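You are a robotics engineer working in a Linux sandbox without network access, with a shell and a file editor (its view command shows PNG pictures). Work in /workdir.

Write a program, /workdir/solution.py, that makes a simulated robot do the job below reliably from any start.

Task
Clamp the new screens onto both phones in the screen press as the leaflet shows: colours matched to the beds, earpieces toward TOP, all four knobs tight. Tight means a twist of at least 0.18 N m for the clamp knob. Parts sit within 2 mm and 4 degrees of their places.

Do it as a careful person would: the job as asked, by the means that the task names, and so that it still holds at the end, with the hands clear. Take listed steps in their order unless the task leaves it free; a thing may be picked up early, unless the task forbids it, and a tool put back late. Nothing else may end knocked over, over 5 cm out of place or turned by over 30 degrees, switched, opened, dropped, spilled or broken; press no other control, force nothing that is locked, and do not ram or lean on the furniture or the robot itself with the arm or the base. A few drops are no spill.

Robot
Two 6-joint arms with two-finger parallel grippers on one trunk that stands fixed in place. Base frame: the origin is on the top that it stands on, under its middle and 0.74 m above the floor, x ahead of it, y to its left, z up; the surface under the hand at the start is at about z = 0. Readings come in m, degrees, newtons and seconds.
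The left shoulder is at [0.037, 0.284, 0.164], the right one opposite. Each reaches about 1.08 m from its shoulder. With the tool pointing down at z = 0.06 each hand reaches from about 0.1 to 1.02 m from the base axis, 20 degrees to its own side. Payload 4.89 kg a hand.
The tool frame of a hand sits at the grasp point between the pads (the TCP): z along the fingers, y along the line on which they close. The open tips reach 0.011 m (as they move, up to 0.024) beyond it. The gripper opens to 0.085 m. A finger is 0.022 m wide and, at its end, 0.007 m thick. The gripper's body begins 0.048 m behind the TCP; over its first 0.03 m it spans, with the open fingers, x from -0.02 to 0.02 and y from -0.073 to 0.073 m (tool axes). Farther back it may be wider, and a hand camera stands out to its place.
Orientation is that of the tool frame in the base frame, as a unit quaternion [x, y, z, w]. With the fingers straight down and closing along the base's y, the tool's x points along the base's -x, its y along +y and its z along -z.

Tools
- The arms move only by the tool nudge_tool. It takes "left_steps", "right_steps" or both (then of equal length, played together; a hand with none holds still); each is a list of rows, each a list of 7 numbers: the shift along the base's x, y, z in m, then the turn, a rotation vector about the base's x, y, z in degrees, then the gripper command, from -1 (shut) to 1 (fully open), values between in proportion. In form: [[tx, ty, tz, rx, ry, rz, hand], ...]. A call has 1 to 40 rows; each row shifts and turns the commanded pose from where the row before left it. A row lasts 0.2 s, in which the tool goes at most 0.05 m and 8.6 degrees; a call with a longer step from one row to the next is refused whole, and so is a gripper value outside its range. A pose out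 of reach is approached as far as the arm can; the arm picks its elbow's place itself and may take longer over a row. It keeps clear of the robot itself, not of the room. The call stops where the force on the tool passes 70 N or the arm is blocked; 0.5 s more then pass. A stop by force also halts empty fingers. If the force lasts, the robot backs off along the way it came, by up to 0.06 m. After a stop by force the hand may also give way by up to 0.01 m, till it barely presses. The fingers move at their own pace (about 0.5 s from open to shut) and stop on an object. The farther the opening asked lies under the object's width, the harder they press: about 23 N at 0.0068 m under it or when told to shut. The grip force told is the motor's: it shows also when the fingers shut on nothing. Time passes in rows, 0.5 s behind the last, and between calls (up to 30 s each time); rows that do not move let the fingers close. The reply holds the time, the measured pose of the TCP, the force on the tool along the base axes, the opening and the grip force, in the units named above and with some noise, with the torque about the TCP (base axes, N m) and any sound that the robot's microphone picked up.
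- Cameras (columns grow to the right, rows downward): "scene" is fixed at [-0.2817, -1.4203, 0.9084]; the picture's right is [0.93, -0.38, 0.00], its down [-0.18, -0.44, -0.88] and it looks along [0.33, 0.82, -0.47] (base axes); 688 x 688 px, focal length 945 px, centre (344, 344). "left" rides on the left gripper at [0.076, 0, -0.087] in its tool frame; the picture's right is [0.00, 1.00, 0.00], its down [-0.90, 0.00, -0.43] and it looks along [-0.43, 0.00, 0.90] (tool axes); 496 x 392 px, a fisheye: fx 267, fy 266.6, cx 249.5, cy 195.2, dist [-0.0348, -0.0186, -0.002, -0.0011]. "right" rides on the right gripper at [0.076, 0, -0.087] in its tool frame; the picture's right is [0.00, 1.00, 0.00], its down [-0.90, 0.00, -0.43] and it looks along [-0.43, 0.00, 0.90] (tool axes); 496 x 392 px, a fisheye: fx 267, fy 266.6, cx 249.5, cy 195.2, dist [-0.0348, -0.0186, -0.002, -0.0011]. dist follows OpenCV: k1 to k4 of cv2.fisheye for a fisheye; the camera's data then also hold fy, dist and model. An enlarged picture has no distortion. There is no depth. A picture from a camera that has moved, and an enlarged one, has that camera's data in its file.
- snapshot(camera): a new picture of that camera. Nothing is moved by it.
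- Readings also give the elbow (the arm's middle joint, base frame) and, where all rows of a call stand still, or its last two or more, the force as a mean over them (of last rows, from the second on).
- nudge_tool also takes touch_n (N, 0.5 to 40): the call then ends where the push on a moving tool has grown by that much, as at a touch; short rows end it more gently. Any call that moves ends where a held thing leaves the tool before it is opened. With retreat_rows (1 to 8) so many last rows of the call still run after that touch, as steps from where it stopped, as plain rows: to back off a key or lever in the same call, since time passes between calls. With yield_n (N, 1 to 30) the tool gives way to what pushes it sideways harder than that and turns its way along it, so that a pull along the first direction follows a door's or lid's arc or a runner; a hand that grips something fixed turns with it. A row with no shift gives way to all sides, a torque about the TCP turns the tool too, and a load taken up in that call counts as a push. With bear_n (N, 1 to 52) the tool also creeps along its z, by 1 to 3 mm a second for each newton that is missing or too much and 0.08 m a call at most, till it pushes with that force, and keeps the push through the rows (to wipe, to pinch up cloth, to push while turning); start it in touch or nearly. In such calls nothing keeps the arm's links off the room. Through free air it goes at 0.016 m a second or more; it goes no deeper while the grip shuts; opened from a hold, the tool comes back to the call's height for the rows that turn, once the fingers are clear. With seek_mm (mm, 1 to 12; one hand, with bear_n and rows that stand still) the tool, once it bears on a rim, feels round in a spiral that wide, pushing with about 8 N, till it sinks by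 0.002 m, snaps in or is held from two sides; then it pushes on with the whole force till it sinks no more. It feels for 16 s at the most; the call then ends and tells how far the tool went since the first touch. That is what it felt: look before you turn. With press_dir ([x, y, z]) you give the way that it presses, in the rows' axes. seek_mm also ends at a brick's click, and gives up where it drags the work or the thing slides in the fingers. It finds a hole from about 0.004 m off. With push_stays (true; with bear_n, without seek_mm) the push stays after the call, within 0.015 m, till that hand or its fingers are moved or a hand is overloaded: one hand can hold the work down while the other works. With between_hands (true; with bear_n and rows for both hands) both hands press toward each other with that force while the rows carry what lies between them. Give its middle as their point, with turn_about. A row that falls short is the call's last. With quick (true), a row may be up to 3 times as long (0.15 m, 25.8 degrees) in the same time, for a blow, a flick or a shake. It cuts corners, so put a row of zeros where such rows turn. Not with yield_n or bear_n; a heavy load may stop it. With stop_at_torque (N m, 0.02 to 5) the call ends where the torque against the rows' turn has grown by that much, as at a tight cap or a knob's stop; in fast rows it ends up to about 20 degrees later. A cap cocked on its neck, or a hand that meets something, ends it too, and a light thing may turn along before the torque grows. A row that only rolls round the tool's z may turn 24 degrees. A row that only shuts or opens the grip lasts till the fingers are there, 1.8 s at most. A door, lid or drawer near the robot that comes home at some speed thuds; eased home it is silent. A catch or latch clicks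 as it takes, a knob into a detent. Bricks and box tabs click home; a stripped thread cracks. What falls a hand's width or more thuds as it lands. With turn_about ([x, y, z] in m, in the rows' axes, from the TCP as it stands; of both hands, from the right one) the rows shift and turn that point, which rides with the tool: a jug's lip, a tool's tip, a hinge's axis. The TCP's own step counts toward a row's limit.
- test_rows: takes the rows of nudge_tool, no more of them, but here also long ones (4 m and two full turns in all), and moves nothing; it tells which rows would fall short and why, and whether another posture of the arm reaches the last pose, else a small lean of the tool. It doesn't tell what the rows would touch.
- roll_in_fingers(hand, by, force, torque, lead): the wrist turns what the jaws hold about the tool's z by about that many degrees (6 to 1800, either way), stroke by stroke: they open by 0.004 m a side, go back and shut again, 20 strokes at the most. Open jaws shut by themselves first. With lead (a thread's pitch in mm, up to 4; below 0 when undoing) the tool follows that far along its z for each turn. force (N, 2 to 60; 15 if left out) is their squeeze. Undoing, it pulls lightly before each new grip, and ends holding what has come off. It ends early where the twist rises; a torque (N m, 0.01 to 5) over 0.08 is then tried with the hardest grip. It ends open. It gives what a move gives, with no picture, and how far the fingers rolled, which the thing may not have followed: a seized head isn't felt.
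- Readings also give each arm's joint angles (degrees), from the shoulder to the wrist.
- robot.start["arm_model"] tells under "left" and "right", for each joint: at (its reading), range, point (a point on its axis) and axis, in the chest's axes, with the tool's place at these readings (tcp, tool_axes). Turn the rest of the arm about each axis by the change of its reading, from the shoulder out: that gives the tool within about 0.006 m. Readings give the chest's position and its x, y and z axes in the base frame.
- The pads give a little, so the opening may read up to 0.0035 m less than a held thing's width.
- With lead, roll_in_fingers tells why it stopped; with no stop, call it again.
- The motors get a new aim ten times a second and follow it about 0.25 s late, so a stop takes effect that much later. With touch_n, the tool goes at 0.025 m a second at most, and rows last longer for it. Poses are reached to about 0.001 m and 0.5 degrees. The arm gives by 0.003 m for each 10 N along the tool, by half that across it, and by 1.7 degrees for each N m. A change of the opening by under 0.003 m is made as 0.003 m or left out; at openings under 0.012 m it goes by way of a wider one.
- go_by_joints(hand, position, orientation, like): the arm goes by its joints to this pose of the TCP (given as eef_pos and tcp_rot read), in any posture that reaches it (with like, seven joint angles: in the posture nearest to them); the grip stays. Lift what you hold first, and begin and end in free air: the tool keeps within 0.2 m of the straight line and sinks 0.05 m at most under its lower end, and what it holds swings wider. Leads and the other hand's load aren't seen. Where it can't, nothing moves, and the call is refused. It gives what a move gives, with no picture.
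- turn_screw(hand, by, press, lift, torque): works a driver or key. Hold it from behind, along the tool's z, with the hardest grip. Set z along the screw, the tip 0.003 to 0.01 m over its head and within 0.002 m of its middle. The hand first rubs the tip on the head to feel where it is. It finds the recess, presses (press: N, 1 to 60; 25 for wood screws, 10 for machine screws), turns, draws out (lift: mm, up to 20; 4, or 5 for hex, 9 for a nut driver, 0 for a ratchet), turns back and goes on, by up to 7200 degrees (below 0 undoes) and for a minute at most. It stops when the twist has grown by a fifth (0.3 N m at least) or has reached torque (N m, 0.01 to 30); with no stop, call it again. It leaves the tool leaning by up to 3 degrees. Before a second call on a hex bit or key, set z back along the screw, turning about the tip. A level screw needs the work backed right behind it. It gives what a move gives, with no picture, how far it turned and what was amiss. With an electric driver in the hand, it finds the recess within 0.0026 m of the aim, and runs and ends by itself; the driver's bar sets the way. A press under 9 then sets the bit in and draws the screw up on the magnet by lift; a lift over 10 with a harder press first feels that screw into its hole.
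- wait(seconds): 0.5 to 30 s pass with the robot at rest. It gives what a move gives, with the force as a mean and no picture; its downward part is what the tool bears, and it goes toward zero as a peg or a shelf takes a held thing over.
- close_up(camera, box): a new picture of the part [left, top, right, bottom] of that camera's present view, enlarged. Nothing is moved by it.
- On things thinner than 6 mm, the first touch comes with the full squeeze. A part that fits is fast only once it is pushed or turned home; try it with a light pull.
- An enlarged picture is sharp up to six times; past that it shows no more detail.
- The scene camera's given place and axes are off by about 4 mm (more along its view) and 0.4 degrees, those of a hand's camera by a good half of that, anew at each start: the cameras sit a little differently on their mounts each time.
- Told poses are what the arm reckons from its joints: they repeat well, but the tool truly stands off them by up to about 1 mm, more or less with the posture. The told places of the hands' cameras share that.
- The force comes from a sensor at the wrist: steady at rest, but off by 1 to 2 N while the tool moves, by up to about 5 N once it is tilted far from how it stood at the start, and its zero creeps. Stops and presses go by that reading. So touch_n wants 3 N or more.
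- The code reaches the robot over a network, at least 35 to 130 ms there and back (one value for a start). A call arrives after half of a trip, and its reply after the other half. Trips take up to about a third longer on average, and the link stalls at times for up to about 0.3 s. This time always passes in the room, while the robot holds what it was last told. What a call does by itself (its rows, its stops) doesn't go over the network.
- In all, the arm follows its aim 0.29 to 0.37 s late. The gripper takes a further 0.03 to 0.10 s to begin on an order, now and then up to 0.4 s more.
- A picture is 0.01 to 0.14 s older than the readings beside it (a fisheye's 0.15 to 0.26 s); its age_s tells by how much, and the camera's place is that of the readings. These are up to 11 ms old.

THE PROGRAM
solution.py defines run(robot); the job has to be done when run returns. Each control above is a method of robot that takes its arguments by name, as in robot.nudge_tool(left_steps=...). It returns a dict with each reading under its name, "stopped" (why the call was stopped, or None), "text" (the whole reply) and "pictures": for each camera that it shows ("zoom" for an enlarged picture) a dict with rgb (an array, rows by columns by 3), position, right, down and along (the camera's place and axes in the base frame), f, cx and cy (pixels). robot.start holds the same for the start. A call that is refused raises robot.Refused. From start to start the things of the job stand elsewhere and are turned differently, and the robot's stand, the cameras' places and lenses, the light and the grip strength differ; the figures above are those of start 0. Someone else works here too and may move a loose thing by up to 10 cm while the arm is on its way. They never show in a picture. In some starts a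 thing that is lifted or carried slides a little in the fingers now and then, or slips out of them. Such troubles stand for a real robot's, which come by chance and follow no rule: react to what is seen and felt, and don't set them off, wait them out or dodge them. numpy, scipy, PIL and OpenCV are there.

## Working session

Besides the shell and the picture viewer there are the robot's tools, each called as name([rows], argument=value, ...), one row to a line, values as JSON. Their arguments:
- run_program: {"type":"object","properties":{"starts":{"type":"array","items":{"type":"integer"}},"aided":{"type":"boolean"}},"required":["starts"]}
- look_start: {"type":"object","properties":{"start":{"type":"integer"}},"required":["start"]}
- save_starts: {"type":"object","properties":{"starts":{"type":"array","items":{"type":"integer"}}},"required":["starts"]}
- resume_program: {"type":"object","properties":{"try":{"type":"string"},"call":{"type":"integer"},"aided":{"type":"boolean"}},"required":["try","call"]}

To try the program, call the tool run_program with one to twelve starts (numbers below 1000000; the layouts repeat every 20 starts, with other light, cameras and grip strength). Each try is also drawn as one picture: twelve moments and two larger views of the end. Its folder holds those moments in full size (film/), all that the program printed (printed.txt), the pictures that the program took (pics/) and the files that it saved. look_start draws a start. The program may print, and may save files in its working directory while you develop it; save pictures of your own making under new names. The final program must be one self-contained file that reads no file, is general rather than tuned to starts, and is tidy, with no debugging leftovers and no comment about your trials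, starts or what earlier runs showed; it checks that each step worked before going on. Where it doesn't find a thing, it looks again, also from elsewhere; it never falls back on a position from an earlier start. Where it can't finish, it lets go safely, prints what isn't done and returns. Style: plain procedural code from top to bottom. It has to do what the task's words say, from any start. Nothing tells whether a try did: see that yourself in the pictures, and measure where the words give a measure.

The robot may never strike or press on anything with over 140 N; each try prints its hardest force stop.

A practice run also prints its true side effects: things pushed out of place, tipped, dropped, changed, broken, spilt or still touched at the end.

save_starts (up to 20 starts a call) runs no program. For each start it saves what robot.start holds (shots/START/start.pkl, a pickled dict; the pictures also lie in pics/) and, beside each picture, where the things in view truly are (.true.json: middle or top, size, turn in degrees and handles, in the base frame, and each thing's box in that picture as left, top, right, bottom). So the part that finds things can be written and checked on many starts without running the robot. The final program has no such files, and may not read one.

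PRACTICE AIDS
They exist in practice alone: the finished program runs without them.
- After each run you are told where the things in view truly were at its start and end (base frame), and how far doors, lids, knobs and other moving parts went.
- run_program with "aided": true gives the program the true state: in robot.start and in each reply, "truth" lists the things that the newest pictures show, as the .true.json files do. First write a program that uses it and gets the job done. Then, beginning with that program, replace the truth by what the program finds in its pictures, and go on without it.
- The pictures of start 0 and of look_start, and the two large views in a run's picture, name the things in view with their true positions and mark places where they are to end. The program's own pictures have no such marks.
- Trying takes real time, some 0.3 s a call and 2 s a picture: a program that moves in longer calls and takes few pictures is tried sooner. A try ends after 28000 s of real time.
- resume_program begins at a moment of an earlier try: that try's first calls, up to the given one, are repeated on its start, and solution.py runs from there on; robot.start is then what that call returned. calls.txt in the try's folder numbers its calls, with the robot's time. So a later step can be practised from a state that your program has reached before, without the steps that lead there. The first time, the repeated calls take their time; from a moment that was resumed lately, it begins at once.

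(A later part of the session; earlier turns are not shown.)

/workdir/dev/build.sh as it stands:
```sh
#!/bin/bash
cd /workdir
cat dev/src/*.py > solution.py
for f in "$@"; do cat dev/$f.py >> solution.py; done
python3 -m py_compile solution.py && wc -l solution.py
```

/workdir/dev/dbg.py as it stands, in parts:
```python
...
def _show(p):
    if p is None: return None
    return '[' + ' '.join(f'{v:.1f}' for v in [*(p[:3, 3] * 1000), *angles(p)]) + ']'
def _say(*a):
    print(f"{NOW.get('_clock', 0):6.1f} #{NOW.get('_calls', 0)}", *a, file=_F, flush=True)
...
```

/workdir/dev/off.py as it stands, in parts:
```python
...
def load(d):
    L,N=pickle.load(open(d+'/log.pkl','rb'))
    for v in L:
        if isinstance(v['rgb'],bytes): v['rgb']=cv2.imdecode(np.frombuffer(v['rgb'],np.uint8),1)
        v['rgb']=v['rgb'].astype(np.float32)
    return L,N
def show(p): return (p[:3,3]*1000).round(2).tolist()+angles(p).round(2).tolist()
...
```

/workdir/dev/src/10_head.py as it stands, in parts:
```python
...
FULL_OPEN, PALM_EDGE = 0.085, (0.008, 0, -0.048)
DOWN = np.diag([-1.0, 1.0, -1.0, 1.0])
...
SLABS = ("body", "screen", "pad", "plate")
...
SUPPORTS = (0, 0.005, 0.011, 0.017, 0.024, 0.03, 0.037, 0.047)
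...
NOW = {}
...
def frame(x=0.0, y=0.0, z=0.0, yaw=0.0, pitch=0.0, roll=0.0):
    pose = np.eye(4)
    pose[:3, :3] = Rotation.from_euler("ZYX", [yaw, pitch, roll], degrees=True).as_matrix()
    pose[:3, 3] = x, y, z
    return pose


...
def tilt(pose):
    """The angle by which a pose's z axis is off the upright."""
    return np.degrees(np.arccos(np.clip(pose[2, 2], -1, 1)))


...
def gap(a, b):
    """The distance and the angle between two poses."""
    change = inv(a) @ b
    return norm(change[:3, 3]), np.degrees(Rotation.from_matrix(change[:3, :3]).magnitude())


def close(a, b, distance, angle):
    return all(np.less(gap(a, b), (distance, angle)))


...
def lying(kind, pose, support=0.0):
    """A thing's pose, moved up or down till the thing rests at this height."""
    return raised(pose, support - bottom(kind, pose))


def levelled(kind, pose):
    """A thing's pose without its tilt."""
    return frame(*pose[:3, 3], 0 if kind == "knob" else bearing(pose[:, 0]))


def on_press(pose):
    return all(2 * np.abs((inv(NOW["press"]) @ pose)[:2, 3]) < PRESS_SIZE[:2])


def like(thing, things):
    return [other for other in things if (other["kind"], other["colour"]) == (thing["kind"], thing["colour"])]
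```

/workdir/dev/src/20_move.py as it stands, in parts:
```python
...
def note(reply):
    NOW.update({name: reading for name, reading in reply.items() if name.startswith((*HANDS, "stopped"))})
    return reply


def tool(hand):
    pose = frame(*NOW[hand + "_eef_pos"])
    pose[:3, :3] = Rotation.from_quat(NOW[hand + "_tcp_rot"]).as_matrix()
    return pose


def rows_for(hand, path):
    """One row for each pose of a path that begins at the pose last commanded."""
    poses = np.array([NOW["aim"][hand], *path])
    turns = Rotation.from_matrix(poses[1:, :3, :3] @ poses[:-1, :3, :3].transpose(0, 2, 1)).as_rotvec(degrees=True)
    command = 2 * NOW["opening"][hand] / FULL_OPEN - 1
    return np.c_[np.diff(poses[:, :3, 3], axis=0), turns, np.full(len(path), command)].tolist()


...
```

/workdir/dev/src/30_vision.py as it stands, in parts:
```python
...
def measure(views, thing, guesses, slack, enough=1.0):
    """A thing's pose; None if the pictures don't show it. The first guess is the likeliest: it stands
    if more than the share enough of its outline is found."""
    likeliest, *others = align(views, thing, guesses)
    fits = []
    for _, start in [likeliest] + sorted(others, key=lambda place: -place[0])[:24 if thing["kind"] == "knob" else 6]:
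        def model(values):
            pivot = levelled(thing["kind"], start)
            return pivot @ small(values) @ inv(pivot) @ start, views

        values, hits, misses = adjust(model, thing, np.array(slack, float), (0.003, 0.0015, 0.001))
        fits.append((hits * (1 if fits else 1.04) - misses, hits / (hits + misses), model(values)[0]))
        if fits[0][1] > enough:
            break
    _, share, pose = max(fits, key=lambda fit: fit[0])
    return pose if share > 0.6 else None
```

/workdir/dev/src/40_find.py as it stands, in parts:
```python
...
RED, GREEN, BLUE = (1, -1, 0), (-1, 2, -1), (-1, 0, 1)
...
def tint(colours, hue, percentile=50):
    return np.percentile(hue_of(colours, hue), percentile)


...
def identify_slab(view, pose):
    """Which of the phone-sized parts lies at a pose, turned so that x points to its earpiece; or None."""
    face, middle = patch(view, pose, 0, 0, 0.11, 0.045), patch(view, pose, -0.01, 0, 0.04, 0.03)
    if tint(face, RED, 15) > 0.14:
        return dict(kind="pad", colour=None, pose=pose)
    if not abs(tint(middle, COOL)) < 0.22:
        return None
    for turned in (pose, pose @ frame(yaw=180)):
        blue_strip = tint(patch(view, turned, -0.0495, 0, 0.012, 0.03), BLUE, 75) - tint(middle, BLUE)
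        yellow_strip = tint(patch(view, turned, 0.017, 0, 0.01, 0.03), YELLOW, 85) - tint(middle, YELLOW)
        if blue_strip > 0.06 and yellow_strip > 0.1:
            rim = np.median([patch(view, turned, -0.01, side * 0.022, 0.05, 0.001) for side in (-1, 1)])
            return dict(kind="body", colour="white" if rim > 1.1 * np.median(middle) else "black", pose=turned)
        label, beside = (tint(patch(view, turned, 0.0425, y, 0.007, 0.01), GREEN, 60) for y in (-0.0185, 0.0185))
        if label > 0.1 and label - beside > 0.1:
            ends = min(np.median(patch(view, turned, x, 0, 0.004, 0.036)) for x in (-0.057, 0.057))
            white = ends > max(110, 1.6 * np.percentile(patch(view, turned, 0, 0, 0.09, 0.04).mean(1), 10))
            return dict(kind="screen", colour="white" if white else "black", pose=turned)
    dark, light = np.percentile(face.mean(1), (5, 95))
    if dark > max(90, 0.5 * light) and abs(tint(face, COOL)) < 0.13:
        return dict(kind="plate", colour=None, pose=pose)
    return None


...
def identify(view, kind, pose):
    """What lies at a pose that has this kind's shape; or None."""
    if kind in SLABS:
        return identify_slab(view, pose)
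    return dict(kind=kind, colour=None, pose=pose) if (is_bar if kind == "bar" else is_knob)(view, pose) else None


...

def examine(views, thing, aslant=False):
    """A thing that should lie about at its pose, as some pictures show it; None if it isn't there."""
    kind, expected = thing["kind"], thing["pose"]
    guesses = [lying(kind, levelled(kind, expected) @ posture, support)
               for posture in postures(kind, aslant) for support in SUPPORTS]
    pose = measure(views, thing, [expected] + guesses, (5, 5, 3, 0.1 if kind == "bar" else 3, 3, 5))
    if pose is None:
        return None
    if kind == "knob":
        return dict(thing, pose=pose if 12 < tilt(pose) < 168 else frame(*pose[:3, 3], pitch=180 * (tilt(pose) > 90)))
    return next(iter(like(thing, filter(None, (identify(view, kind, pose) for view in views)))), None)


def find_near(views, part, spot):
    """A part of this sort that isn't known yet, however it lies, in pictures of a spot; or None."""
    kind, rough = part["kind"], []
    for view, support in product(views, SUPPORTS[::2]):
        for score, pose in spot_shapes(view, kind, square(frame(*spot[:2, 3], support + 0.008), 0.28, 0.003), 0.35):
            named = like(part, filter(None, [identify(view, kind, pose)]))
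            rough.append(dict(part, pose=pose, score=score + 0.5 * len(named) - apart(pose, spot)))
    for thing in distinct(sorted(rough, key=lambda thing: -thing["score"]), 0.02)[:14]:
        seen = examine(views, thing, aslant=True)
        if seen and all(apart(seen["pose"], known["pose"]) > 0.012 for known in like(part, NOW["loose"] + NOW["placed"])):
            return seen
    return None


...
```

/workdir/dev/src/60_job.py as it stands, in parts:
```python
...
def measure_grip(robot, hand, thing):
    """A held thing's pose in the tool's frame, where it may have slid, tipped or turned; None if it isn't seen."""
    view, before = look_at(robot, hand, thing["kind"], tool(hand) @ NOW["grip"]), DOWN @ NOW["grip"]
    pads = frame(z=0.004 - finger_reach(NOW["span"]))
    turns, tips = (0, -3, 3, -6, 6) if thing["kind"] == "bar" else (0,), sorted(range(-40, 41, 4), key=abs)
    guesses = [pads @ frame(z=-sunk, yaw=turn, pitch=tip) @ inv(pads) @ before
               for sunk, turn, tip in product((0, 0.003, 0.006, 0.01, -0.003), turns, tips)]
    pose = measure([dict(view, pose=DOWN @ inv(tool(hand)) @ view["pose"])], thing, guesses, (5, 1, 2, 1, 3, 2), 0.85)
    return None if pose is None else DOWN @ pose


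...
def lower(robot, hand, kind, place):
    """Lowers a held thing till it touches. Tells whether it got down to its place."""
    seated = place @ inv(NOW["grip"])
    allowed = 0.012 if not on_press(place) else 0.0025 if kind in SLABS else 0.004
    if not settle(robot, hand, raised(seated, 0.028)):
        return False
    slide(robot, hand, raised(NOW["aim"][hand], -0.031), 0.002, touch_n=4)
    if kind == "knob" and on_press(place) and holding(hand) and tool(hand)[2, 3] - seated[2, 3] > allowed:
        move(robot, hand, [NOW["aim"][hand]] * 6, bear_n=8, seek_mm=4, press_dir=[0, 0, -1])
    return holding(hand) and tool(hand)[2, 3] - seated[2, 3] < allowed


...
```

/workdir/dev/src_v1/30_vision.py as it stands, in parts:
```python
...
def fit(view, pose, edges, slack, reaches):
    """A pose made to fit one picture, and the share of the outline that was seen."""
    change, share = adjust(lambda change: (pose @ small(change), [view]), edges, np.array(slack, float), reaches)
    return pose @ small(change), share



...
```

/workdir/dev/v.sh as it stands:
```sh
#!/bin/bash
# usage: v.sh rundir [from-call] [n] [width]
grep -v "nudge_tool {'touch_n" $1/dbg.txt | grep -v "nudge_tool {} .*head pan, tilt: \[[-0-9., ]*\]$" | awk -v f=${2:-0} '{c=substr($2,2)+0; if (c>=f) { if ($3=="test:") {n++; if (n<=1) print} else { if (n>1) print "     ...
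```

View /workdir/pics/barm.png

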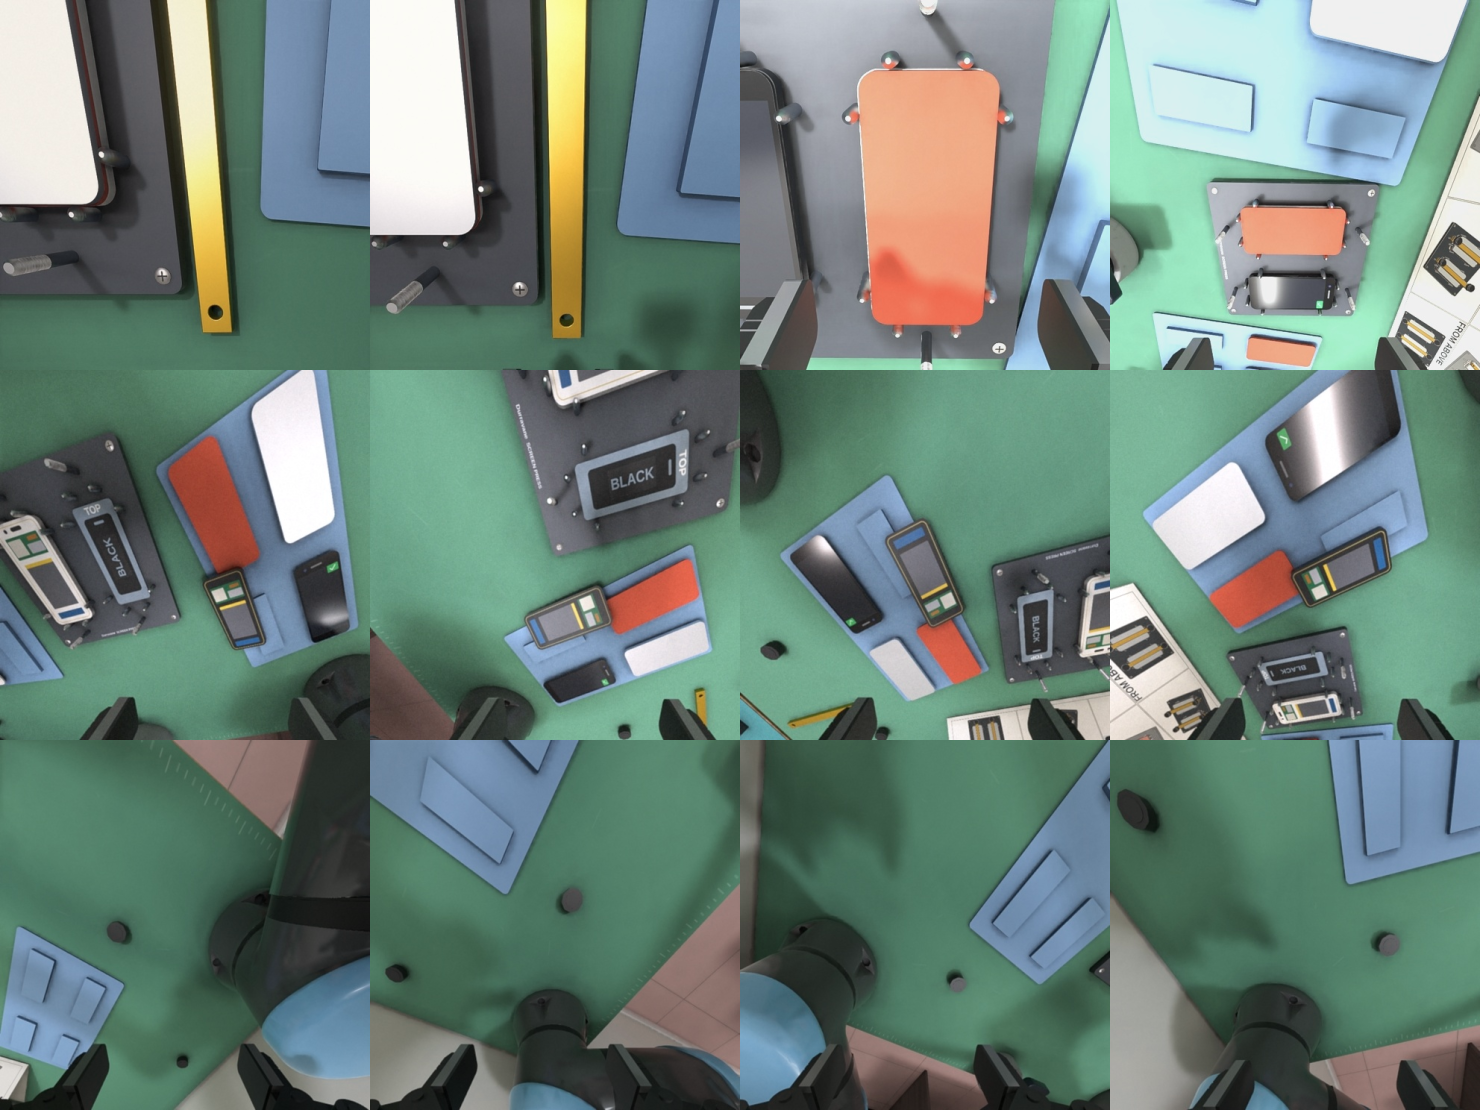

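```bash
cd /workdir && cat > dev/sub.py <<'EOF'
def sub(p,*pairs):
    p='/workdir/dev/src/'+p; s=open(p).read()
    for a,b in zip(pairs[::2],pairs[1::2]):
        assert s.count(a)==1,(p,a,s.count(a))
        s=s.replace(a,b)
    open(p,'w').write(s)
def part(p,a,b):
    s=open('/workdir/dev/src/'+p).read(); i=s.index(a); return s[i:s.index(b,i)]
EOF
python3 - <<'EOF'
exec(open('/workdir/dev/sub.py').read())
sub('30_vision.py','''    fits = []
    for _, start in''','''    distance = np.mean([gap(view["pose"], guesses[0])[0] for view in views])
    fits, reaches = [], np.array([0.003, 0.0015, 0.001]) * max(1, distance / 0.17)
    for _, start in''','np.array(slack, float), (0.003, 0.0015, 0.001))','np.array(slack, float), reaches)')
sub('40_find.py','tint(face, RED, 15) > 0.14','tint(face, RED, 15) > 0.1',
part('40_find.py','def examine(','def find_near('),'''def examine(views, thing, lost=False):
    """A thing that should lie about at its pose, as some pictures show it; None if it isn't there.
    One that was lost or has moved must be known by its marks; else it is enough that nothing speaks against it."""
    kind, expected = thing["kind"], thing["pose"]
    guesses = [lying(kind, levelled(kind, expected) @ posture, support)
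               for posture in postures(kind, lost) for support in SUPPORTS]
    pose = measure(views, thing, [expected] + guesses, (5, 5, 3, 0.1 if kind == "bar" else 3, 3, 5))
    if pose is None:
        return None
    if kind == "knob":
        return dict(thing, pose=pose if 12 < tilt(pose) < 168 else frame(*pose[:3, 3], pitch=180 * (tilt(pose) > 90)))
    named = list(filter(None, (identify(view, kind, pose) for view in views)))
    if not (named or lost) and close(pose, expected, 0.01, 6):
        return dict(thing, pose=pose)
    return next(iter(like(thing, named)), None)


''','examine(views, thing, aslant=True)','examine(views, thing, lost=True)')
sub('60_job.py','''    pose = measure([dict(view, pose=DOWN @ inv(tool(hand)) @ view["pose"])], thing, guesses, (5, 1, 2, 1, 3, 2), 0.85)
''','''    view = dict(view, pose=DOWN @ inv(tool(hand)) @ view["pose"])
    pose = measure([view], thing, guesses, (5, 1, 2, 1, 3, 2), 0.75 if thing["kind"] == "knob" else 0.85)
''','0.0025 if kind in SLABS else 0.004','0.003 if kind in SLABS else 0.004')
EOF
cat > dev/t24.py <<'EOF'
exec(open('/workdir/dev/off.py').read())
sh=[]
_a=adjust
def adjust(*a):
    r=_a(*a); sh.append((int(r[1]-r[2]),round(float(r[1]/(r[1]+r[2])),2))); return r
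_e=examine
def examine(views,thing,lost=False):
    sh.clear(); t=time.process_time(); r=_e(views,thing,lost)
    print('    ',np.round(show(thing['pose'])[:4]),r and np.round(show(r['pose']),1),max(sh),round(time.process_time()-t,1)); return r
for d,i,kind,col,spot in (('025_start159',44,'body','black',(.291,-.219)),('025_start159',111,'knob',None,(.138,.313)),('025_start143',63,'pad',None,(.268,.031)),('025_start159',44,'knob',None,(.291,-.219)),('025_start143',63,'bar',None,(.268,.031))):
    L,N=load('runs/'+d); NOW.update(N,loose=[],placed=[]); print(d,kind)
    find_near(L[i-3:i+1],dict(kind=kind,colour=col),frame(*spot))
L,N=load('runs/025_start140'); examine(L[78:80],dict(kind='bar',colour=None,pose=frame(.3928,.2439,.01)))
EOF
python3 dev/t24.py
```

```text
025_start159 body
     [ 260. -244.    8.   12.] [ 259.6 -245.1   17.5    9.6   -2.5  -14. ] (692, 0.75) 4.7
025_start159 knob
     [149. 234.  45.   0.] [141.1 221.4  20.2   0.    0.    0. ] (121, 0.72) 5.5
025_start143 pad
     [270.  33.  19.   0.] [269.2  31.5  29.9  -0.1  -0.2   0.3] (292, 0.81) 3.9
025_start159 knob
     [ 296. -496.   45.    0.] None (-20, 0.46) 4.2
     [ 284. -343.   45.    0.] None (-42, 0.43) 5.0
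     [500. -97.   8.   0.] None (-73, 0.35) 5.0
     [ 443. -409.   45.    0.] None (-85, 0.28) 5.9
     [ 455. -436.   19.    0.] None (-80, 0.3) 6.3
     [ 308. -220.    8.    0.] None (41, 0.56) 4.4
     [ 293. -319.   45.    0.] None (-47, 0.43) 5.0
     [ 398. -430.   45.    0.] None (-88, 0.32) 5.2
     [386.  65.  32.   0.] None (-73, 0.31) 5.8
     [ 269. -154.   45.    0.] None (-72, 0.39) 5.8
     [ 293. -160.   45.    0.] None (-83, 0.37) 5.8
     [ 404. -463.   19.    0.] None (-93, 0.3) 6.0
     [ 242. -265.   32.    0.] None (-3, 0.5) 4.1
     [ 278. -229.   45.    0.] None (29, 0.54) 5.8
025_start143 bar
     [183. 105.  32. 172.] None (38, 0.55) 3.7
     [276.  75.   8.   0.] None (-46, 0.46) 2.8
     [267.  93.  19.   0.] None (-42, 0.47) 2.8
     [255.  72.  19.   0.] None (-52, 0.46) 2.3
     [288.  96.  32. 178.] None (-54, 0.46) 2.5
     [300.  75.   8.   0.] None (-32, 0.47) 3.4
     [ 222. -120.   45.  170.] None (-154, 0.31) 4.0
     [222.  75.  45. 172.] None (48, 0.56) 2.3
     [243.  90.   8. 172.] None (-40, 0.45) 2.3
     [ 270. -102.   32.    0.] None (-20, 0.48) 2.3
     [207.  90.  19. 172.] None (50, 0.56) 2.3
     [ 231. -150.    8.  164.] None (-159, 0.3) 2.2
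     [168. -12.  19.  94.] None (-58, 0.43) 2.1
     [162. -96.  45.   0.] None (-183, 0.27) 2.1
     [393. 244.  10.   0.] [395.8 247.2   9.8   0.8  -0.4   0. ] (198, 1.0) 0.5
```

```bash
cd /workdir && cat > dev/drop.py <<'EOF'

_DROP = dict(body=.2, screen=.3, pad=.2, plate=.2, bar=.4, knob=.45)
_RNG = []
_put0, _move0 = put, move
def put(robot, hand, thing, place):
    if not _RNG: _RNG.append(np.random.default_rng(int(1e4 * robot.start['pictures']['scene']['f']) % 100000))
    NOW['_drop'] = _RNG[0].random() < _DROP[thing['kind']] and on_press(place)
    r = _put0(robot, hand, thing, place); NOW['_drop'] = False
    return r
def move(robot, hand, path, **o):
    if NOW.get('_drop') and len(path) > 3 and not o:
        NOW['_drop'] = False
        k = int(_RNG[0].random() ** 1.5 * (len(path) - 2))
        path = path[:k + 3][-40:] if k < 37 else path[:40]
        rows = rows_for(hand, path)
        for r in rows[-3:]: r[6] = 2 * (NOW['span'] + 0.008) / FULL_OPEN - 1
        note(robot.nudge_tool(**{hand + '_steps': rows}))
        NOW['aim'][hand] = tool(hand)
        _move0(robot, hand, [tool(hand)] * 2)
        _say(' DROPPED', k, _show(tool(hand) @ NOW['grip']))
        return False
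    return _move0(robot, hand, path, **o)
EOF
dev/build.sh dbg drop
```

```text
1423 solution.py
```

run_program(starts=[160,162,164], aided=true)

```text
start 160: the program ran to its end; ended at 1073 s after 728 calls; force stops 0; side effects: none; picture: runs/026_start160/film.png
truly, at the start (base frame, m): white phone body middle [0.212, 0.332, 0.015], turned -94.0 degrees; white phone screen middle [0.218, 0.42, 0.012], turned -94.0 degrees; rubber pad middle [0.368, 0.321, 0.013], turned -94.0 degrees; pressure plate middle [0.374, 0.409, 0.014], turned -94.0 degrees; clamp bar middle [0.396, 0.247, 0.005], turned 91.0 degrees; black phone body middle [0.272, -0.048, 0.015], turned -89.0 degrees; black phone screen middle [0.273, -0.136, 0.012], turned -89.0 degrees; rubber pad middle [0.428, -0.047, 0.013], turned -89.0 degrees; pressure plate middle [0.429, -0.135, 0.014], turned -89.0 degrees; clamp bar middle [0.386, -0.395, 0.005], turned -95.0 degrees; clamp knob middle [0.276, 0.567, 0.01], turned 129.0 degrees; clamp knob middle [0.431, 0.551, 0.01], turned 156.0 degrees; clamp knob middle [0.422, -0.258, 0.01], turned -114.0 degrees; clamp knob middle [0.358, -0.315, 0.01], turned -109.0 degrees; press leaflet middle [0.63, 0.08, 0.133], turned -91.0 degrees; ribbed screen rest middle [0.35, -0.092, 0.006], turned -89.0 degrees
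truly, at the end (base frame, m): white phone body middle [0.368, 0.181, 0.02], turned -90.0 degrees; white phone screen middle [0.368, 0.181, 0.025], turned -90.0 degrees; rubber pad middle [0.368, 0.181, 0.028], turned -90.0 degrees; pressure plate middle [0.368, 0.181, 0.033], turned -90.0 degrees; clamp bar middle [0.396, 0.247, 0.005], turned 91.0 degrees; black phone body middle [0.368, 0.089, 0.02], turned -90.0 degrees; black phone screen middle [0.368, 0.089, 0.025], turned -90.0 degrees; rubber pad middle [0.368, 0.089, 0.029], turned -90.0 degrees; pressure plate middle [0.427, -0.097, 0.011], turned -89.0 degrees; clamp bar middle [0.386, -0.395, 0.005], turned -95.0 degrees; clamp knob middle [0.276, 0.567, 0.01], turned 129.0 degrees; clamp knob middle [0.431, 0.551, 0.01], turned 156.0 degrees; clamp knob middle [0.422, -0.258, 0.01], turned -114.0 degrees; clamp knob middle [0.358, -0.315, 0.01], turned -109.0 degrees; press leaflet middle [0.63, 0.08, 0.133], turned -91.0 degrees; ribbed screen rest middle [0.35, -0.092, 0.006], turned -89.0 degrees
Not done: a plate could not be brought to its place. The knobs are not tight. Still to be put in place: plate, bar, knob.

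start 162: the program ran to its end; ended at 1874 s after 1018 calls; force stops 0; side effects: none; picture: runs/026_start162/film.png
truly, at the start (base frame, m): white phone body middle [0.211, 0.199, 0.015], turned -96.0 degrees; white phone screen middle [0.22, 0.287, 0.012], turned -96.0 degrees; rubber pad middle [0.366, 0.184, 0.013], turned -96.0 degrees; pressure plate middle [0.375, 0.271, 0.014], turned -96.0 degrees; clamp bar middle [0.4, 0.415, 0.005], turned -72.0 degrees; black phone body middle [0.24, -0.117, 0.015], turned -91.0 degrees; black phone screen middle [0.239, -0.205, 0.012], turned -91.0 degrees; rubber pad middle [0.396, -0.12, 0.013], turned -91.0 degrees; pressure plate middle [0.395, -0.208, 0.014], turned -91.0 degrees; clamp bar middle [0.609, -0.27, 0.005], turned 80.0 degrees; clamp knob middle [0.317, 0.52, 0.01], turned -155.0 degrees; clamp knob middle [0.247, 0.38, 0.01], turned -165.0 degrees; clamp knob middle [0.266, -0.323, 0.01], turned 111.0 degrees; clamp knob middle [0.335, -0.416, 0.01], turned -174.0 degrees; press leaflet middle [0.6, 0.02, 0.133], turned -92.0 degrees; ribbed screen rest middle [0.317, -0.162, 0.006], turned -91.0 degrees
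truly, at the end (base frame, m): white phone body middle [0.368, 0.081, 0.02], turned -90.0 degrees; white phone screen middle [0.368, 0.081, 0.025], turned -90.0 degrees; rubber pad middle [0.368, 0.081, 0.028], turned -90.0 degrees; pressure plate middle [0.368, 0.081, 0.033], turned -90.0 degrees; clamp bar middle [0.368, 0.081, 0.041], turned -90.0 degrees; black phone body middle [0.368, -0.011, 0.02], turned -90.0 degrees; black phone screen middle [0.368, -0.011, 0.025], turned -90.0 degrees; rubber pad middle [0.368, -0.011, 0.028], turned -90.0 degrees; pressure plate middle [0.368, -0.011, 0.033], turned -90.0 degrees; clamp bar middle [0.368, -0.011, 0.041], turned -90.0 degrees; clamp knob middle [0.317, 0.52, 0.01], turned -155.0 degrees; clamp knob middle [0.381, 0.222, 0.014], turned 31.0 degrees; clamp knob middle [0.266, -0.323, 0.01], turned 111.0 degrees; clamp knob middle [0.335, -0.416, 0.01], turned -174.0 degrees; press leaflet middle [0.6, 0.02, 0.133], turned -92.0 degrees; ribbed screen rest middle [0.318, -0.162, 0.006], turned -91.0 degrees
Not done: a knob could not be brought to its place. The knobs are not tight. Still to be put in place: knob.

start 164: the program ran to its end; ended at 1553 s after 866 calls; force stops 0; side effects: none; picture: runs/026_start164/film.png
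truly, at the start (base frame, m): white phone body middle [0.231, 0.241, 0.015], turned -84.0 degrees; white phone screen middle [0.221, 0.329, 0.012], turned -84.0 degrees; rubber pad middle [0.386, 0.259, 0.013], turned -84.0 degrees; pressure plate middle [0.376, 0.346, 0.014], turned -84.0 degrees; clamp bar middle [0.487, 0.472, 0.005], turned -178.0 degrees; black phone body middle [0.202, -0.087, 0.015], turned -85.0 degrees; black phone screen middle [0.209, -0.174, 0.012], turned -85.0 degrees; rubber pad middle [0.357, -0.074, 0.013], turned -85.0 degrees; pressure plate middle [0.364, -0.162, 0.014], turned -85.0 degrees; clamp bar middle [0.211, -0.311, 0.005], turned -101.0 degrees; clamp knob middle [0.335, 0.517, 0.01], turned -148.0 degrees; clamp knob middle [0.232, 0.439, 0.01], turned -17.0 degrees; clamp knob middle [0.502, -0.266, 0.01], turned 157.0 degrees; clamp knob middle [0.528, -0.357, 0.01], turned 125.0 degrees; press leaflet middle [0.591, 0.11, 0.133], turned -88.0 degrees; ribbed screen rest middle [0.303, 0.294, 0.006], turned -84.0 degrees
truly, at the end (base frame, m): white phone body middle [0.318, 0.131, 0.02], turned -90.0 degrees; white phone screen middle [0.318, 0.131, 0.025], turned -90.0 degrees; rubber pad middle [0.319, 0.131, 0.028], turned -90.0 degrees; pressure plate middle [0.318, 0.131, 0.033], turned -90.0 degrees; clamp bar middle [0.319, 0.13, 0.041], turned 90.0 degrees; black phone body middle [0.318, 0.039, 0.02], turned -90.0 degrees; black phone screen middle [0.318, 0.039, 0.025], turned -90.0 degrees; rubber pad middle [0.318, 0.039, 0.028], turned -90.0 degrees; pressure plate middle [0.318, 0.039, 0.033], turned -90.0 degrees; clamp bar middle [0.318, 0.038, 0.042], turned -90.0 degrees; clamp knob middle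 [0.335, 0.517, 0.01], turned -148.0 degrees; clamp knob middle [0.206, 0.19, 0.014], turned 118.0 degrees; clamp knob middle [0.502, -0.266, 0.01], turned 157.0 degrees; clamp knob middle [0.528, -0.357, 0.01], turned 125.0 degrees; press leaflet middle [0.591, 0.11, 0.133], turned -88.0 degrees; ribbed screen rest middle [0.283, -0.124, 0.006], turned -85.0 degrees
Not done: a knob could not be brought to its place. The knobs are not tight. Still to be put in place: knob.
```

```bash
cd /workdir; for d in runs/026_*; do echo == $d; dev/s.sh $d "" 520; done
```

```text
== runs/026_start160
#192 screen white right, | S45 [0.4 1.6 -1.1 -0.1 -0.3 0.0] s0.91,0.92 G46 [0.3 0.2 -0.3 -0.3 -10.1 1.3] s0.44,0.79 G47 [0.0 -0.1 0.0 0.1 -0.1 0.3] s0.81,0.82 L [ 0.8 -0. 2.1] 0.33 S49 [-0.4 -0.1 -0.0 -0.2 -0.3 0.4] s0.88,0.88
#294 pad right, | S61 [-1.4 0.7 -1.0 0.5 -0.3 -0.1] s1.0,1.0 G62 [-0.2 -1.0 1.2 -0.1 -0.6 0.4] s0.8,0.8 L False [-0.1 0.3 7.2] 0.33 G63 [0.0 -0.2 0.5 -0.4 -0.8 0.5] s0.77,0.77 L False [-0.3 -0.4 3.9] 0.32 G64 [-0.1 0.3 -0.9 0.5 1.8 -0.7] s0.72,0.84 L False [ 0.5 -0.4 6. ] 0.22 G65 [-0.0 -0.0 0.2 -0.2 -0.5 0.4] s0.87,0.87 L False [0.1 0.1 7. ] 0.23 G66 [-0.0 -0.1 0.2 0.0 -0.3 0.4] s0.87,0.87 L False [0.4 0.2 6.2] 0.27 G67 [0.1 -0.2 0.4 -0.2 -0.5 0.4] s0.75,0.75 L False [-0.4 -0.2 9.7] 0.14 G68 [-0.2 0.2 -0.8 0.2 1.4
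#427 plate left, | S77 [-1.7 2.4 -0.1 0.6 -0.1 -0.2] s1.0,1.0 DROPPED 3 [419.8 -59.0 60.3 0.2 0.3 -0.0] tf PUT FAILED False [419.8 -59.0 60.3 0.2 0.3 -0.0] NEAR v81 4 plate [419.8 -59.0 60.3 0.2 0.3 -0.0] -> [426.2 -96.6 13.4 0.7 0.1 -7.9] 7 s1.0,1.0
#463 plate left, | S83 [0.3 -0.1 -0.3 -0.0 -0.0 -0.8] s1.0,1.0 pick False 0.0692
#481 plate left, | S85 [-0.5 0.0 0.2 -0.0 -0.1 0.5] s1.0,1.0 pick False 0.0692
#503 plate right, | S87 [1.0 -0.2 0.7 -0.0 -0.2 -0.7] s1.0,1.0 pick False 0.0697
#521 plate right, | S89 [-0.0 -0.2 0.3 -0.0 0.2 0.7] s1.0,1.0 pick False 0.0697
#536 plate right, | S91 [0.1 0.3 -0.2 0.0 -0.0 -0.7] s1.0,1.0 pick False 0.0697
#554 plate right, | S93 [-0.1 -0.2 0.4 -0.0 0.3 0.5] s1.0,1.0 pick False 0.0697
#572 plate right, | S95 [-0.1 0.1 -0.3 0.0 -0.2 -0.2] s1.0,1.0 pick False 0.0697
#586 plate right, | S97 [-0.0 -0.0 0.1 -0.0 -0.1 0.6] s1.0,1.0 pick False 0.0697
#601 plate right, | S99 [0.2 -0.1 -0.2 -0.0 0.1 -0.2] s1.0,1.0 pick False 0.0697
#619 plate right, | S101 [0.2 0.0 -0.3 0.0 0.1 0.4] s1.0,1.0 pick False 0.0697
#641 plate left, | S103 [-0.6 0.3 -0.7 0.1 -0.0 -0.7] s1.0,1.0 pick False 0.0692
#659 plate left, | S105 [-0.2 -0.1 0.3 -0.0 0.2 0.2] s1.0,1.0 pick False 0.0692
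#677 plate left, | S107 [0.2 0.1 -0.4 0.0 -0.1 -0.5] s1.0,1.0 pick False 0.0692
#694 plate left, | S109 [-0.4 0.0 -0.3 -0.0 -0.2 0.9] s1.0,1.0 pick False 0.0692
#710 plate left, | S111 [-0.1 -0.0 0.5 0.0 0.0 -0.0] s1.0,1.0 pick False 0.0692 END tests 214

attempts 23; rolls: 
== runs/026_start162
#294 body white left, | S85 [-4.7 0.3 3.4 -1.8 0.4 -0.2] s0.98,0.98 G86 [0.2 0.1 -0.6 -0.0 0.1 0.1] s0.89,0.89 L False [ 0.3 -0.1 15.8] 0.26 G87 [0.1 -0.0 0.0 0.0 -0.2 -0.0] s0.91,0.91 L [ 0.2 -0.1 -0.1] 0.29 S89 [0.1 -0.3 0.5 -0.2 0.6 0.0] s0.98,0.98
#411 screen black right, | S101 [-7.4 1.6 -2.6 -1.0 -0.3 -0.3] s0.98,0.98 G102 [-1.4 0.5 0.4 0.0 -0.6 -0.7] s0.85,0.85 L False [ 0.2 -0.4 10.3] 0.29 G103 [1.6 -0.1 -0.6 -0.1 0.6 0.5] s0.78,0.87 L [ 0.2 -0.1 0.1] 0.6 S105 [-0.1 0.4 -0.9 0.0 -0.5 -0.2] s0.95,0.95
#454 pad right, | S107 [-2.6 -4.8 -1.0 -1.8 0.1 0.2] s1.0,1.0 G108 [0.8 -0.6 0.2 -0.1 0.0 -0.6] s0.89,0.89 L False [0.4 0.2 5.7] 0.27 G109 [0.0 0.1 0.0 0.1 0.0 -0.4] s0.85,0.85 L [-0.6 0.6 -0. ] 0.34 S111 [0.1 -0.5 -0.4 -0.1 -0.1 -0.2] s0.93,0.93
#498 pad right, | S113 [-6.1 0.3 -0.8 -0.9 -0.2 0.1] s1.0,1.0 G114 [-0.3 -0.3 0.2 -0.1 0.1 -0.1] s0.89,0.89 L False [0.5 0.2 5.2] 0.16 G115 [0.0 0.0 -0.0 0.0 -0.0 -0.1] s0.91,0.91 L [ 0.3 0.5 -0.6] 0.14 S117 [0.3 0.5 -0.2 0.2 0.3 -0.1] s1.0,1.0
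#609 bar left, | S129 [-3.4 -2.3 -0.0 0.2 0.2 0.0] s0.99,0.99 DROPPED 5 [423.9 319.9 58.0 12.6 0.1 0.1] tf PUT FAILED False [423.9 319.9 58.0 12.6 0.1 0.1] NEAR v133 4 bar [423.9 319.9 58.0 12.6 0.1 0.1] -> [416.3 366.0 8.3 15.1 -0.1 0.0] 7 s0.97,0.97
#684 bar right, | tf S140 [-4.7 -5.2 -0.5 0.4 0.4 0.0] s0.96,0.96 DROPPED 15 [375.4 -172.7 172.0 175.0 0.3 0.0] tf PUT FAILED False [375.4 -172.7 172.0 175.0 0.3 0.0] NEAR v144 4 bar [375.4 -172.7 172.0 175.0 0.3 0.0] -> [419.9 -196.5 20.3 168.9 0.2 0.0] 7 s1.0,1.0
#757 knob right, | S151 [6.1 1.6 6.2 0.0 0.0 0.0] s0.96,0.96 DROPPED 16 [285.5 97.5 95.5 -0.1 -0.0 -0.3] tf PUT FAILED False [285.5 97.5 95.5 -0.1 -0.0 -0.3] NEAR v155 4 knob [285.5 97.5 95.5 -0.1 -0.0 -0.3] -> [311.7 171.6 19.6 -70.8 46.3 0.8] 25 s0.35,0.62
#791 knob right, | S157 [-1.6 3.7 -1.4 38.4 12.4 -37.8] s0.51,0.63
#800 knob right, | S159 [-7.7 -1.4 -4.2 -80.7 65.3 76.9] s0.56,0.62
#808 knob right, | S161 [2.1 -2.1 -2.0 -21.5 2.8 19.5] s0.54,0.65
#816 knob right, | S163 [-2.1 0.3 1.7 0.6 -0.1 -0.8] s0.62,0.64 DROPPED 3 [296.8 169.3 81.7 172.2 36.7 -0.8] tf PUT FAILED False [296.8 169.3 81.7 172.2 36.7 -0.8] NEAR v167 4 knob [296.8 169.3 81.7 172.2 36.7 -0.8] -> [303.2 156.5 17.9 107.2 87.9 -2.3] 50 s0.31,0.71
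#853 knob right, | S169 [-1.3 0.3 1.0 -0.3 -0.5 -0.1] s0.92,0.93 nudge_tool {} [0.3532, 0.1145, 0.1536] 0.0364 [-0.1, 1.2, -0.3] heard: thud | DROPPED 32 [348.2 123.0 139.7 115.5 32.6 -0.2] tf PUT FAILED False [348.2 123.0 139.7 115.5 32.6 -0.2] NEAR v173 4 knob [348.2 123.0 139.7 115.5 32.6 -0.2] -> [381.3 222.5 4.0 180.0 0.0 180.0] 25 s0.35,0.9
#886 knob None | NEAR v177 4 knob [381.3 222.5 4.0 180.0 0.0 180.0] -> [380.9 222.4 4.5 180.0 0.0 180.0] 25 s0.8,0.8
#899 knob None | NEAR v181 4 knob [380.9 222.4 4.5 180.0 0.0 180.0] -> [380.8 222.4 4.7 180.0 0.0 180.0] 25 s0.82,0.8
#912 knob None | NEAR v185 4 knob [380.8 222.4 4.7 180.0 0.0 180.0] -> [380.9 222.5 4.8 180.0 0.0 180.0] 25 s0.8,0.79
#925 knob None | NEAR v189 4 knob [380.9 222.5 4.8 180.0 0.0 180.0] -> [380.9 222.4 4.5 180.0 0.0 180.0] 25 s0.82,0.8
#938 knob None | NEAR v193 4 knob [380.9 222.4 4.5 180.0 0.0 180.0] -> [380.8 222.4 4.4 180.0 0.0 180.0] 25 s0.82,0.8
#951 knob None | NEAR v197 4 knob [380.8 222.4 4.4 180.0 0.0 180.0] -> [380.8 222.4 4.4 180.0 0.0 180.0] 25 s0.82,0.81
#964 knob None | NEAR v201 4 knob [380.8 222.4 4.4 180.0 0.0 180.0] -> [380.8 222.3 4.2 180.0 0.0 180.0] 25 s0.79,0.8
#977 knob None | NEAR v205 4 knob [380.8 222.3 4.2 180.0 0.0 180.0] -> [381.0 222.4 4.4 180.0 0.0 180.0] 25 s0.48,0.81
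#990 knob None | NEAR v209 4 knob [381.0 222.4 4.4 180.0 0.0 180.0] -> [380.9 222.3 4.7 180.0 0.0 180.0] 25 s0.8,0.8
#1003 knob None | NEAR v213 4 knob [380.9 222.3 4.7 180.0 0.0 180.0] -> [380.8 222.3 4.5 180.0 0.0 180.0] 25 s0.82,0.8 END tests 301

attempts 28; rolls: 
== runs/026_start164
#196 screen white right, | S45 [-0.7 3.4 -1.6 2.3 -0.2 -0.7] s0.91,0.91 LEFT-TOOL PUT FAILED False [220.4 330.2 49.4 6.3 -0.2 -0.7] NEAR v49 4 screen [220.4 330.2 49.4 6.3 -0.2 -0.7] -> [218.5 340.8 14.3 7.0 0.1 0.1] 7 s0.92,0.92
#265 screen black right, | S56 [-4.2 -0.1 -1.9 0.6 -0.1 0.1] s0.99,0.99 DROPPED 0 [228.4 -152.6 53.3 3.6 0.0 -0.1] tf PUT FAILED False [228.4 -152.6 53.3 3.6 0.0 -0.1] NEAR v60 4 screen [228.4 -152.6 53.3 3.6 0.0 -0.1] -> [208.2 -169.1 14.2 4.9 -0.4 0.1] 7 s0.93,0.93
#301 screen black right, | S62 [-0.3 -0.2 -0.4 -0.0 0.5 0.3] s0.92,0.92 G63 [-0.2 -0.6 0.2 -0.1 -0.2 -1.1] s0.94,0.94 L False [-0. -0. 7.5] 0.18 G64 [-0.0 0.1 0.1 0.0 0.1 -0.5] s0.93,0.93 L [-0.2 -0.5 0.5] 0.3 S66 [-0.1 -0.4 -0.9 0.2 -0.0 0.1] s0.92,0.92
#344 pad right, | S68 [-0.3 -1.7 -0.9 -1.6 -0.7 -0.3] s1.0,1.0 DROPPED 1 [361.1 210.1 60.5 3.8 -0.5 0.1] tf PUT FAILED False [361.1 210.1 60.5 3.8 -0.5 0.1] NEAR v72 4 pad [361.1 210.1 60.5 3.8 -0.5 0.1] -> [383.7 267.8 15.8 8.5 0.1 -0.0] 7 s1.0,1.0
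#380 pad right, | S74 [-0.2 0.4 -0.3 -0.0 -0.4 0.1] s1.0,1.0 G75 [-0.3 0.2 0.0 0.0 -0.0 -0.0] s0.9,0.9 L False [0.1 0.3 5.7] 0.2 G76 [-0.0 0.0 0.0 -0.0 0.1 -0.0] s0.91,0.91 L [ 0.1 0.3 -0.8] 0.17 S78 [0.4 0.3 -0.8 0.1 -0.3 0.1] s0.97,0.97
#527 bar left, | S95 [-0.2 1.2 -0.2 -0.1 -0.0 -0.0] s0.96,0.96 DROPPED 5 [466.1 414.4 86.9 58.0 -0.2 -0.0] tf PUT FAILED False [466.1 414.4 86.9 58.0 -0.2 -0.0] NEAR v99 4 bar [466.1 414.4 86.9 58.0 -0.2 -0.0] -> [480.9 452.3 9.7 80.7 -0.0 -0.0] 7 s0.99,0.99
#636 knob right, | tf S111 [1.1 -3.1 6.4 0.0 0.0 0.0] s0.97,0.97 DROPPED 17 [233.3 132.0 96.5 -0.1 0.0 0.3] tf PUT FAILED False [233.3 132.0 96.5 -0.1 0.0 0.3] NEAR v115 4 knob [233.3 132.0 96.5 -0.1 0.0 0.3] -> [205.7 192.5 5.1 -179.8 -1.5 167.5] 25 s0.5,0.83
#669 knob None | NEAR v119 4 knob [205.7 192.5 5.1 -179.8 -1.5 167.5] -> [205.5 192.8 4.8 179.2 -2.1 166.7] 25 s0.44,0.85
#682 knob None | NEAR v123 4 knob [205.5 192.8 4.8 179.2 -2.1 166.7] -> [205.6 192.7 4.8 179.8 -1.8 167.0] 25 s0.54,0.85
#695 knob None | NEAR v127 4 knob [205.6 192.7 4.8 179.8 -1.8 167.0] -> [205.4 192.6 4.6 178.8 -2.2 167.2] 25 s0.52,0.87
#708 knob None | NEAR v131 4 knob [205.4 192.6 4.6 178.8 -2.2 167.2] -> [205.7 192.8 4.5 -180.0 -1.5 166.9] 25 s0.54,0.85
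#721 knob None | NEAR v135 4 knob [205.7 192.8 4.5 -180.0 -1.5 166.9] -> [205.6 192.7 4.9 -179.9 -1.6 166.8] 25 s0.54,0.85
#734 knob None | NEAR v139 4 knob [205.6 192.7 4.9 -179.9 -1.6 166.8] -> [205.7 192.6 5.0 179.2 -1.9 167.1] 25 s0.53,0.88
#747 knob None | NEAR v143 4 knob [205.7 192.6 5.0 179.2 -1.9 167.1] -> [205.5 192.7 5.0 179.5 -1.8 166.9] 25 s0.45,0.84
#760 knob None | NEAR v147 4 knob [205.5 192.7 5.0 179.5 -1.8 166.9] -> [205.7 192.7 4.9 179.1 -2.0 166.9] 25 s0.53,0.87
#773 knob None | NEAR v151 4 knob [205.7 192.7 4.9 179.1 -2.0 166.9] -> [205.6 192.7 5.0 179.7 -1.8 166.7] 25 s0.53,0.86
#786 knob None | NEAR v155 4 knob [205.6 192.7 5.0 179.7 -1.8 166.7] -> [205.6 192.8 4.9 178.9 -2.1 167.0] 25 s0.52,0.86
#799 knob None | NEAR v159 4 knob [205.6 192.8 4.9 178.9 -2.1 167.0] -> [205.5 192.6 5.0 179.6 -1.9 166.8] 25 s0.53,0.87
#812 knob None | NEAR v163 4 knob [205.5 192.6 5.0 179.6 -1.9 166.8] -> [205.5 192.7 5.3 179.7 -2.0 166.9] 25 s0.59,0.86
#825 knob None | NEAR v167 4 knob [205.5 192.7 5.3 179.7 -2.0 166.9] -> [205.6 192.7 4.5 179.3 -1.8 167.3] 25 s0.53,0.84
#838 knob None | NEAR v171 4 knob [205.6 192.7 4.5 179.3 -1.8 167.3] -> [205.6 192.8 4.8 178.9 -2.0 166.9] 25 s0.49,0.86
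#851 knob None | NEAR v175 4 knob [205.6 192.8 4.8 178.9 -2.0 166.9] -> [205.6 192.8 4.6 179.6 -1.8 166.7] 25 s0.53,0.85 END tests 250

attempts 30; rolls: 
```

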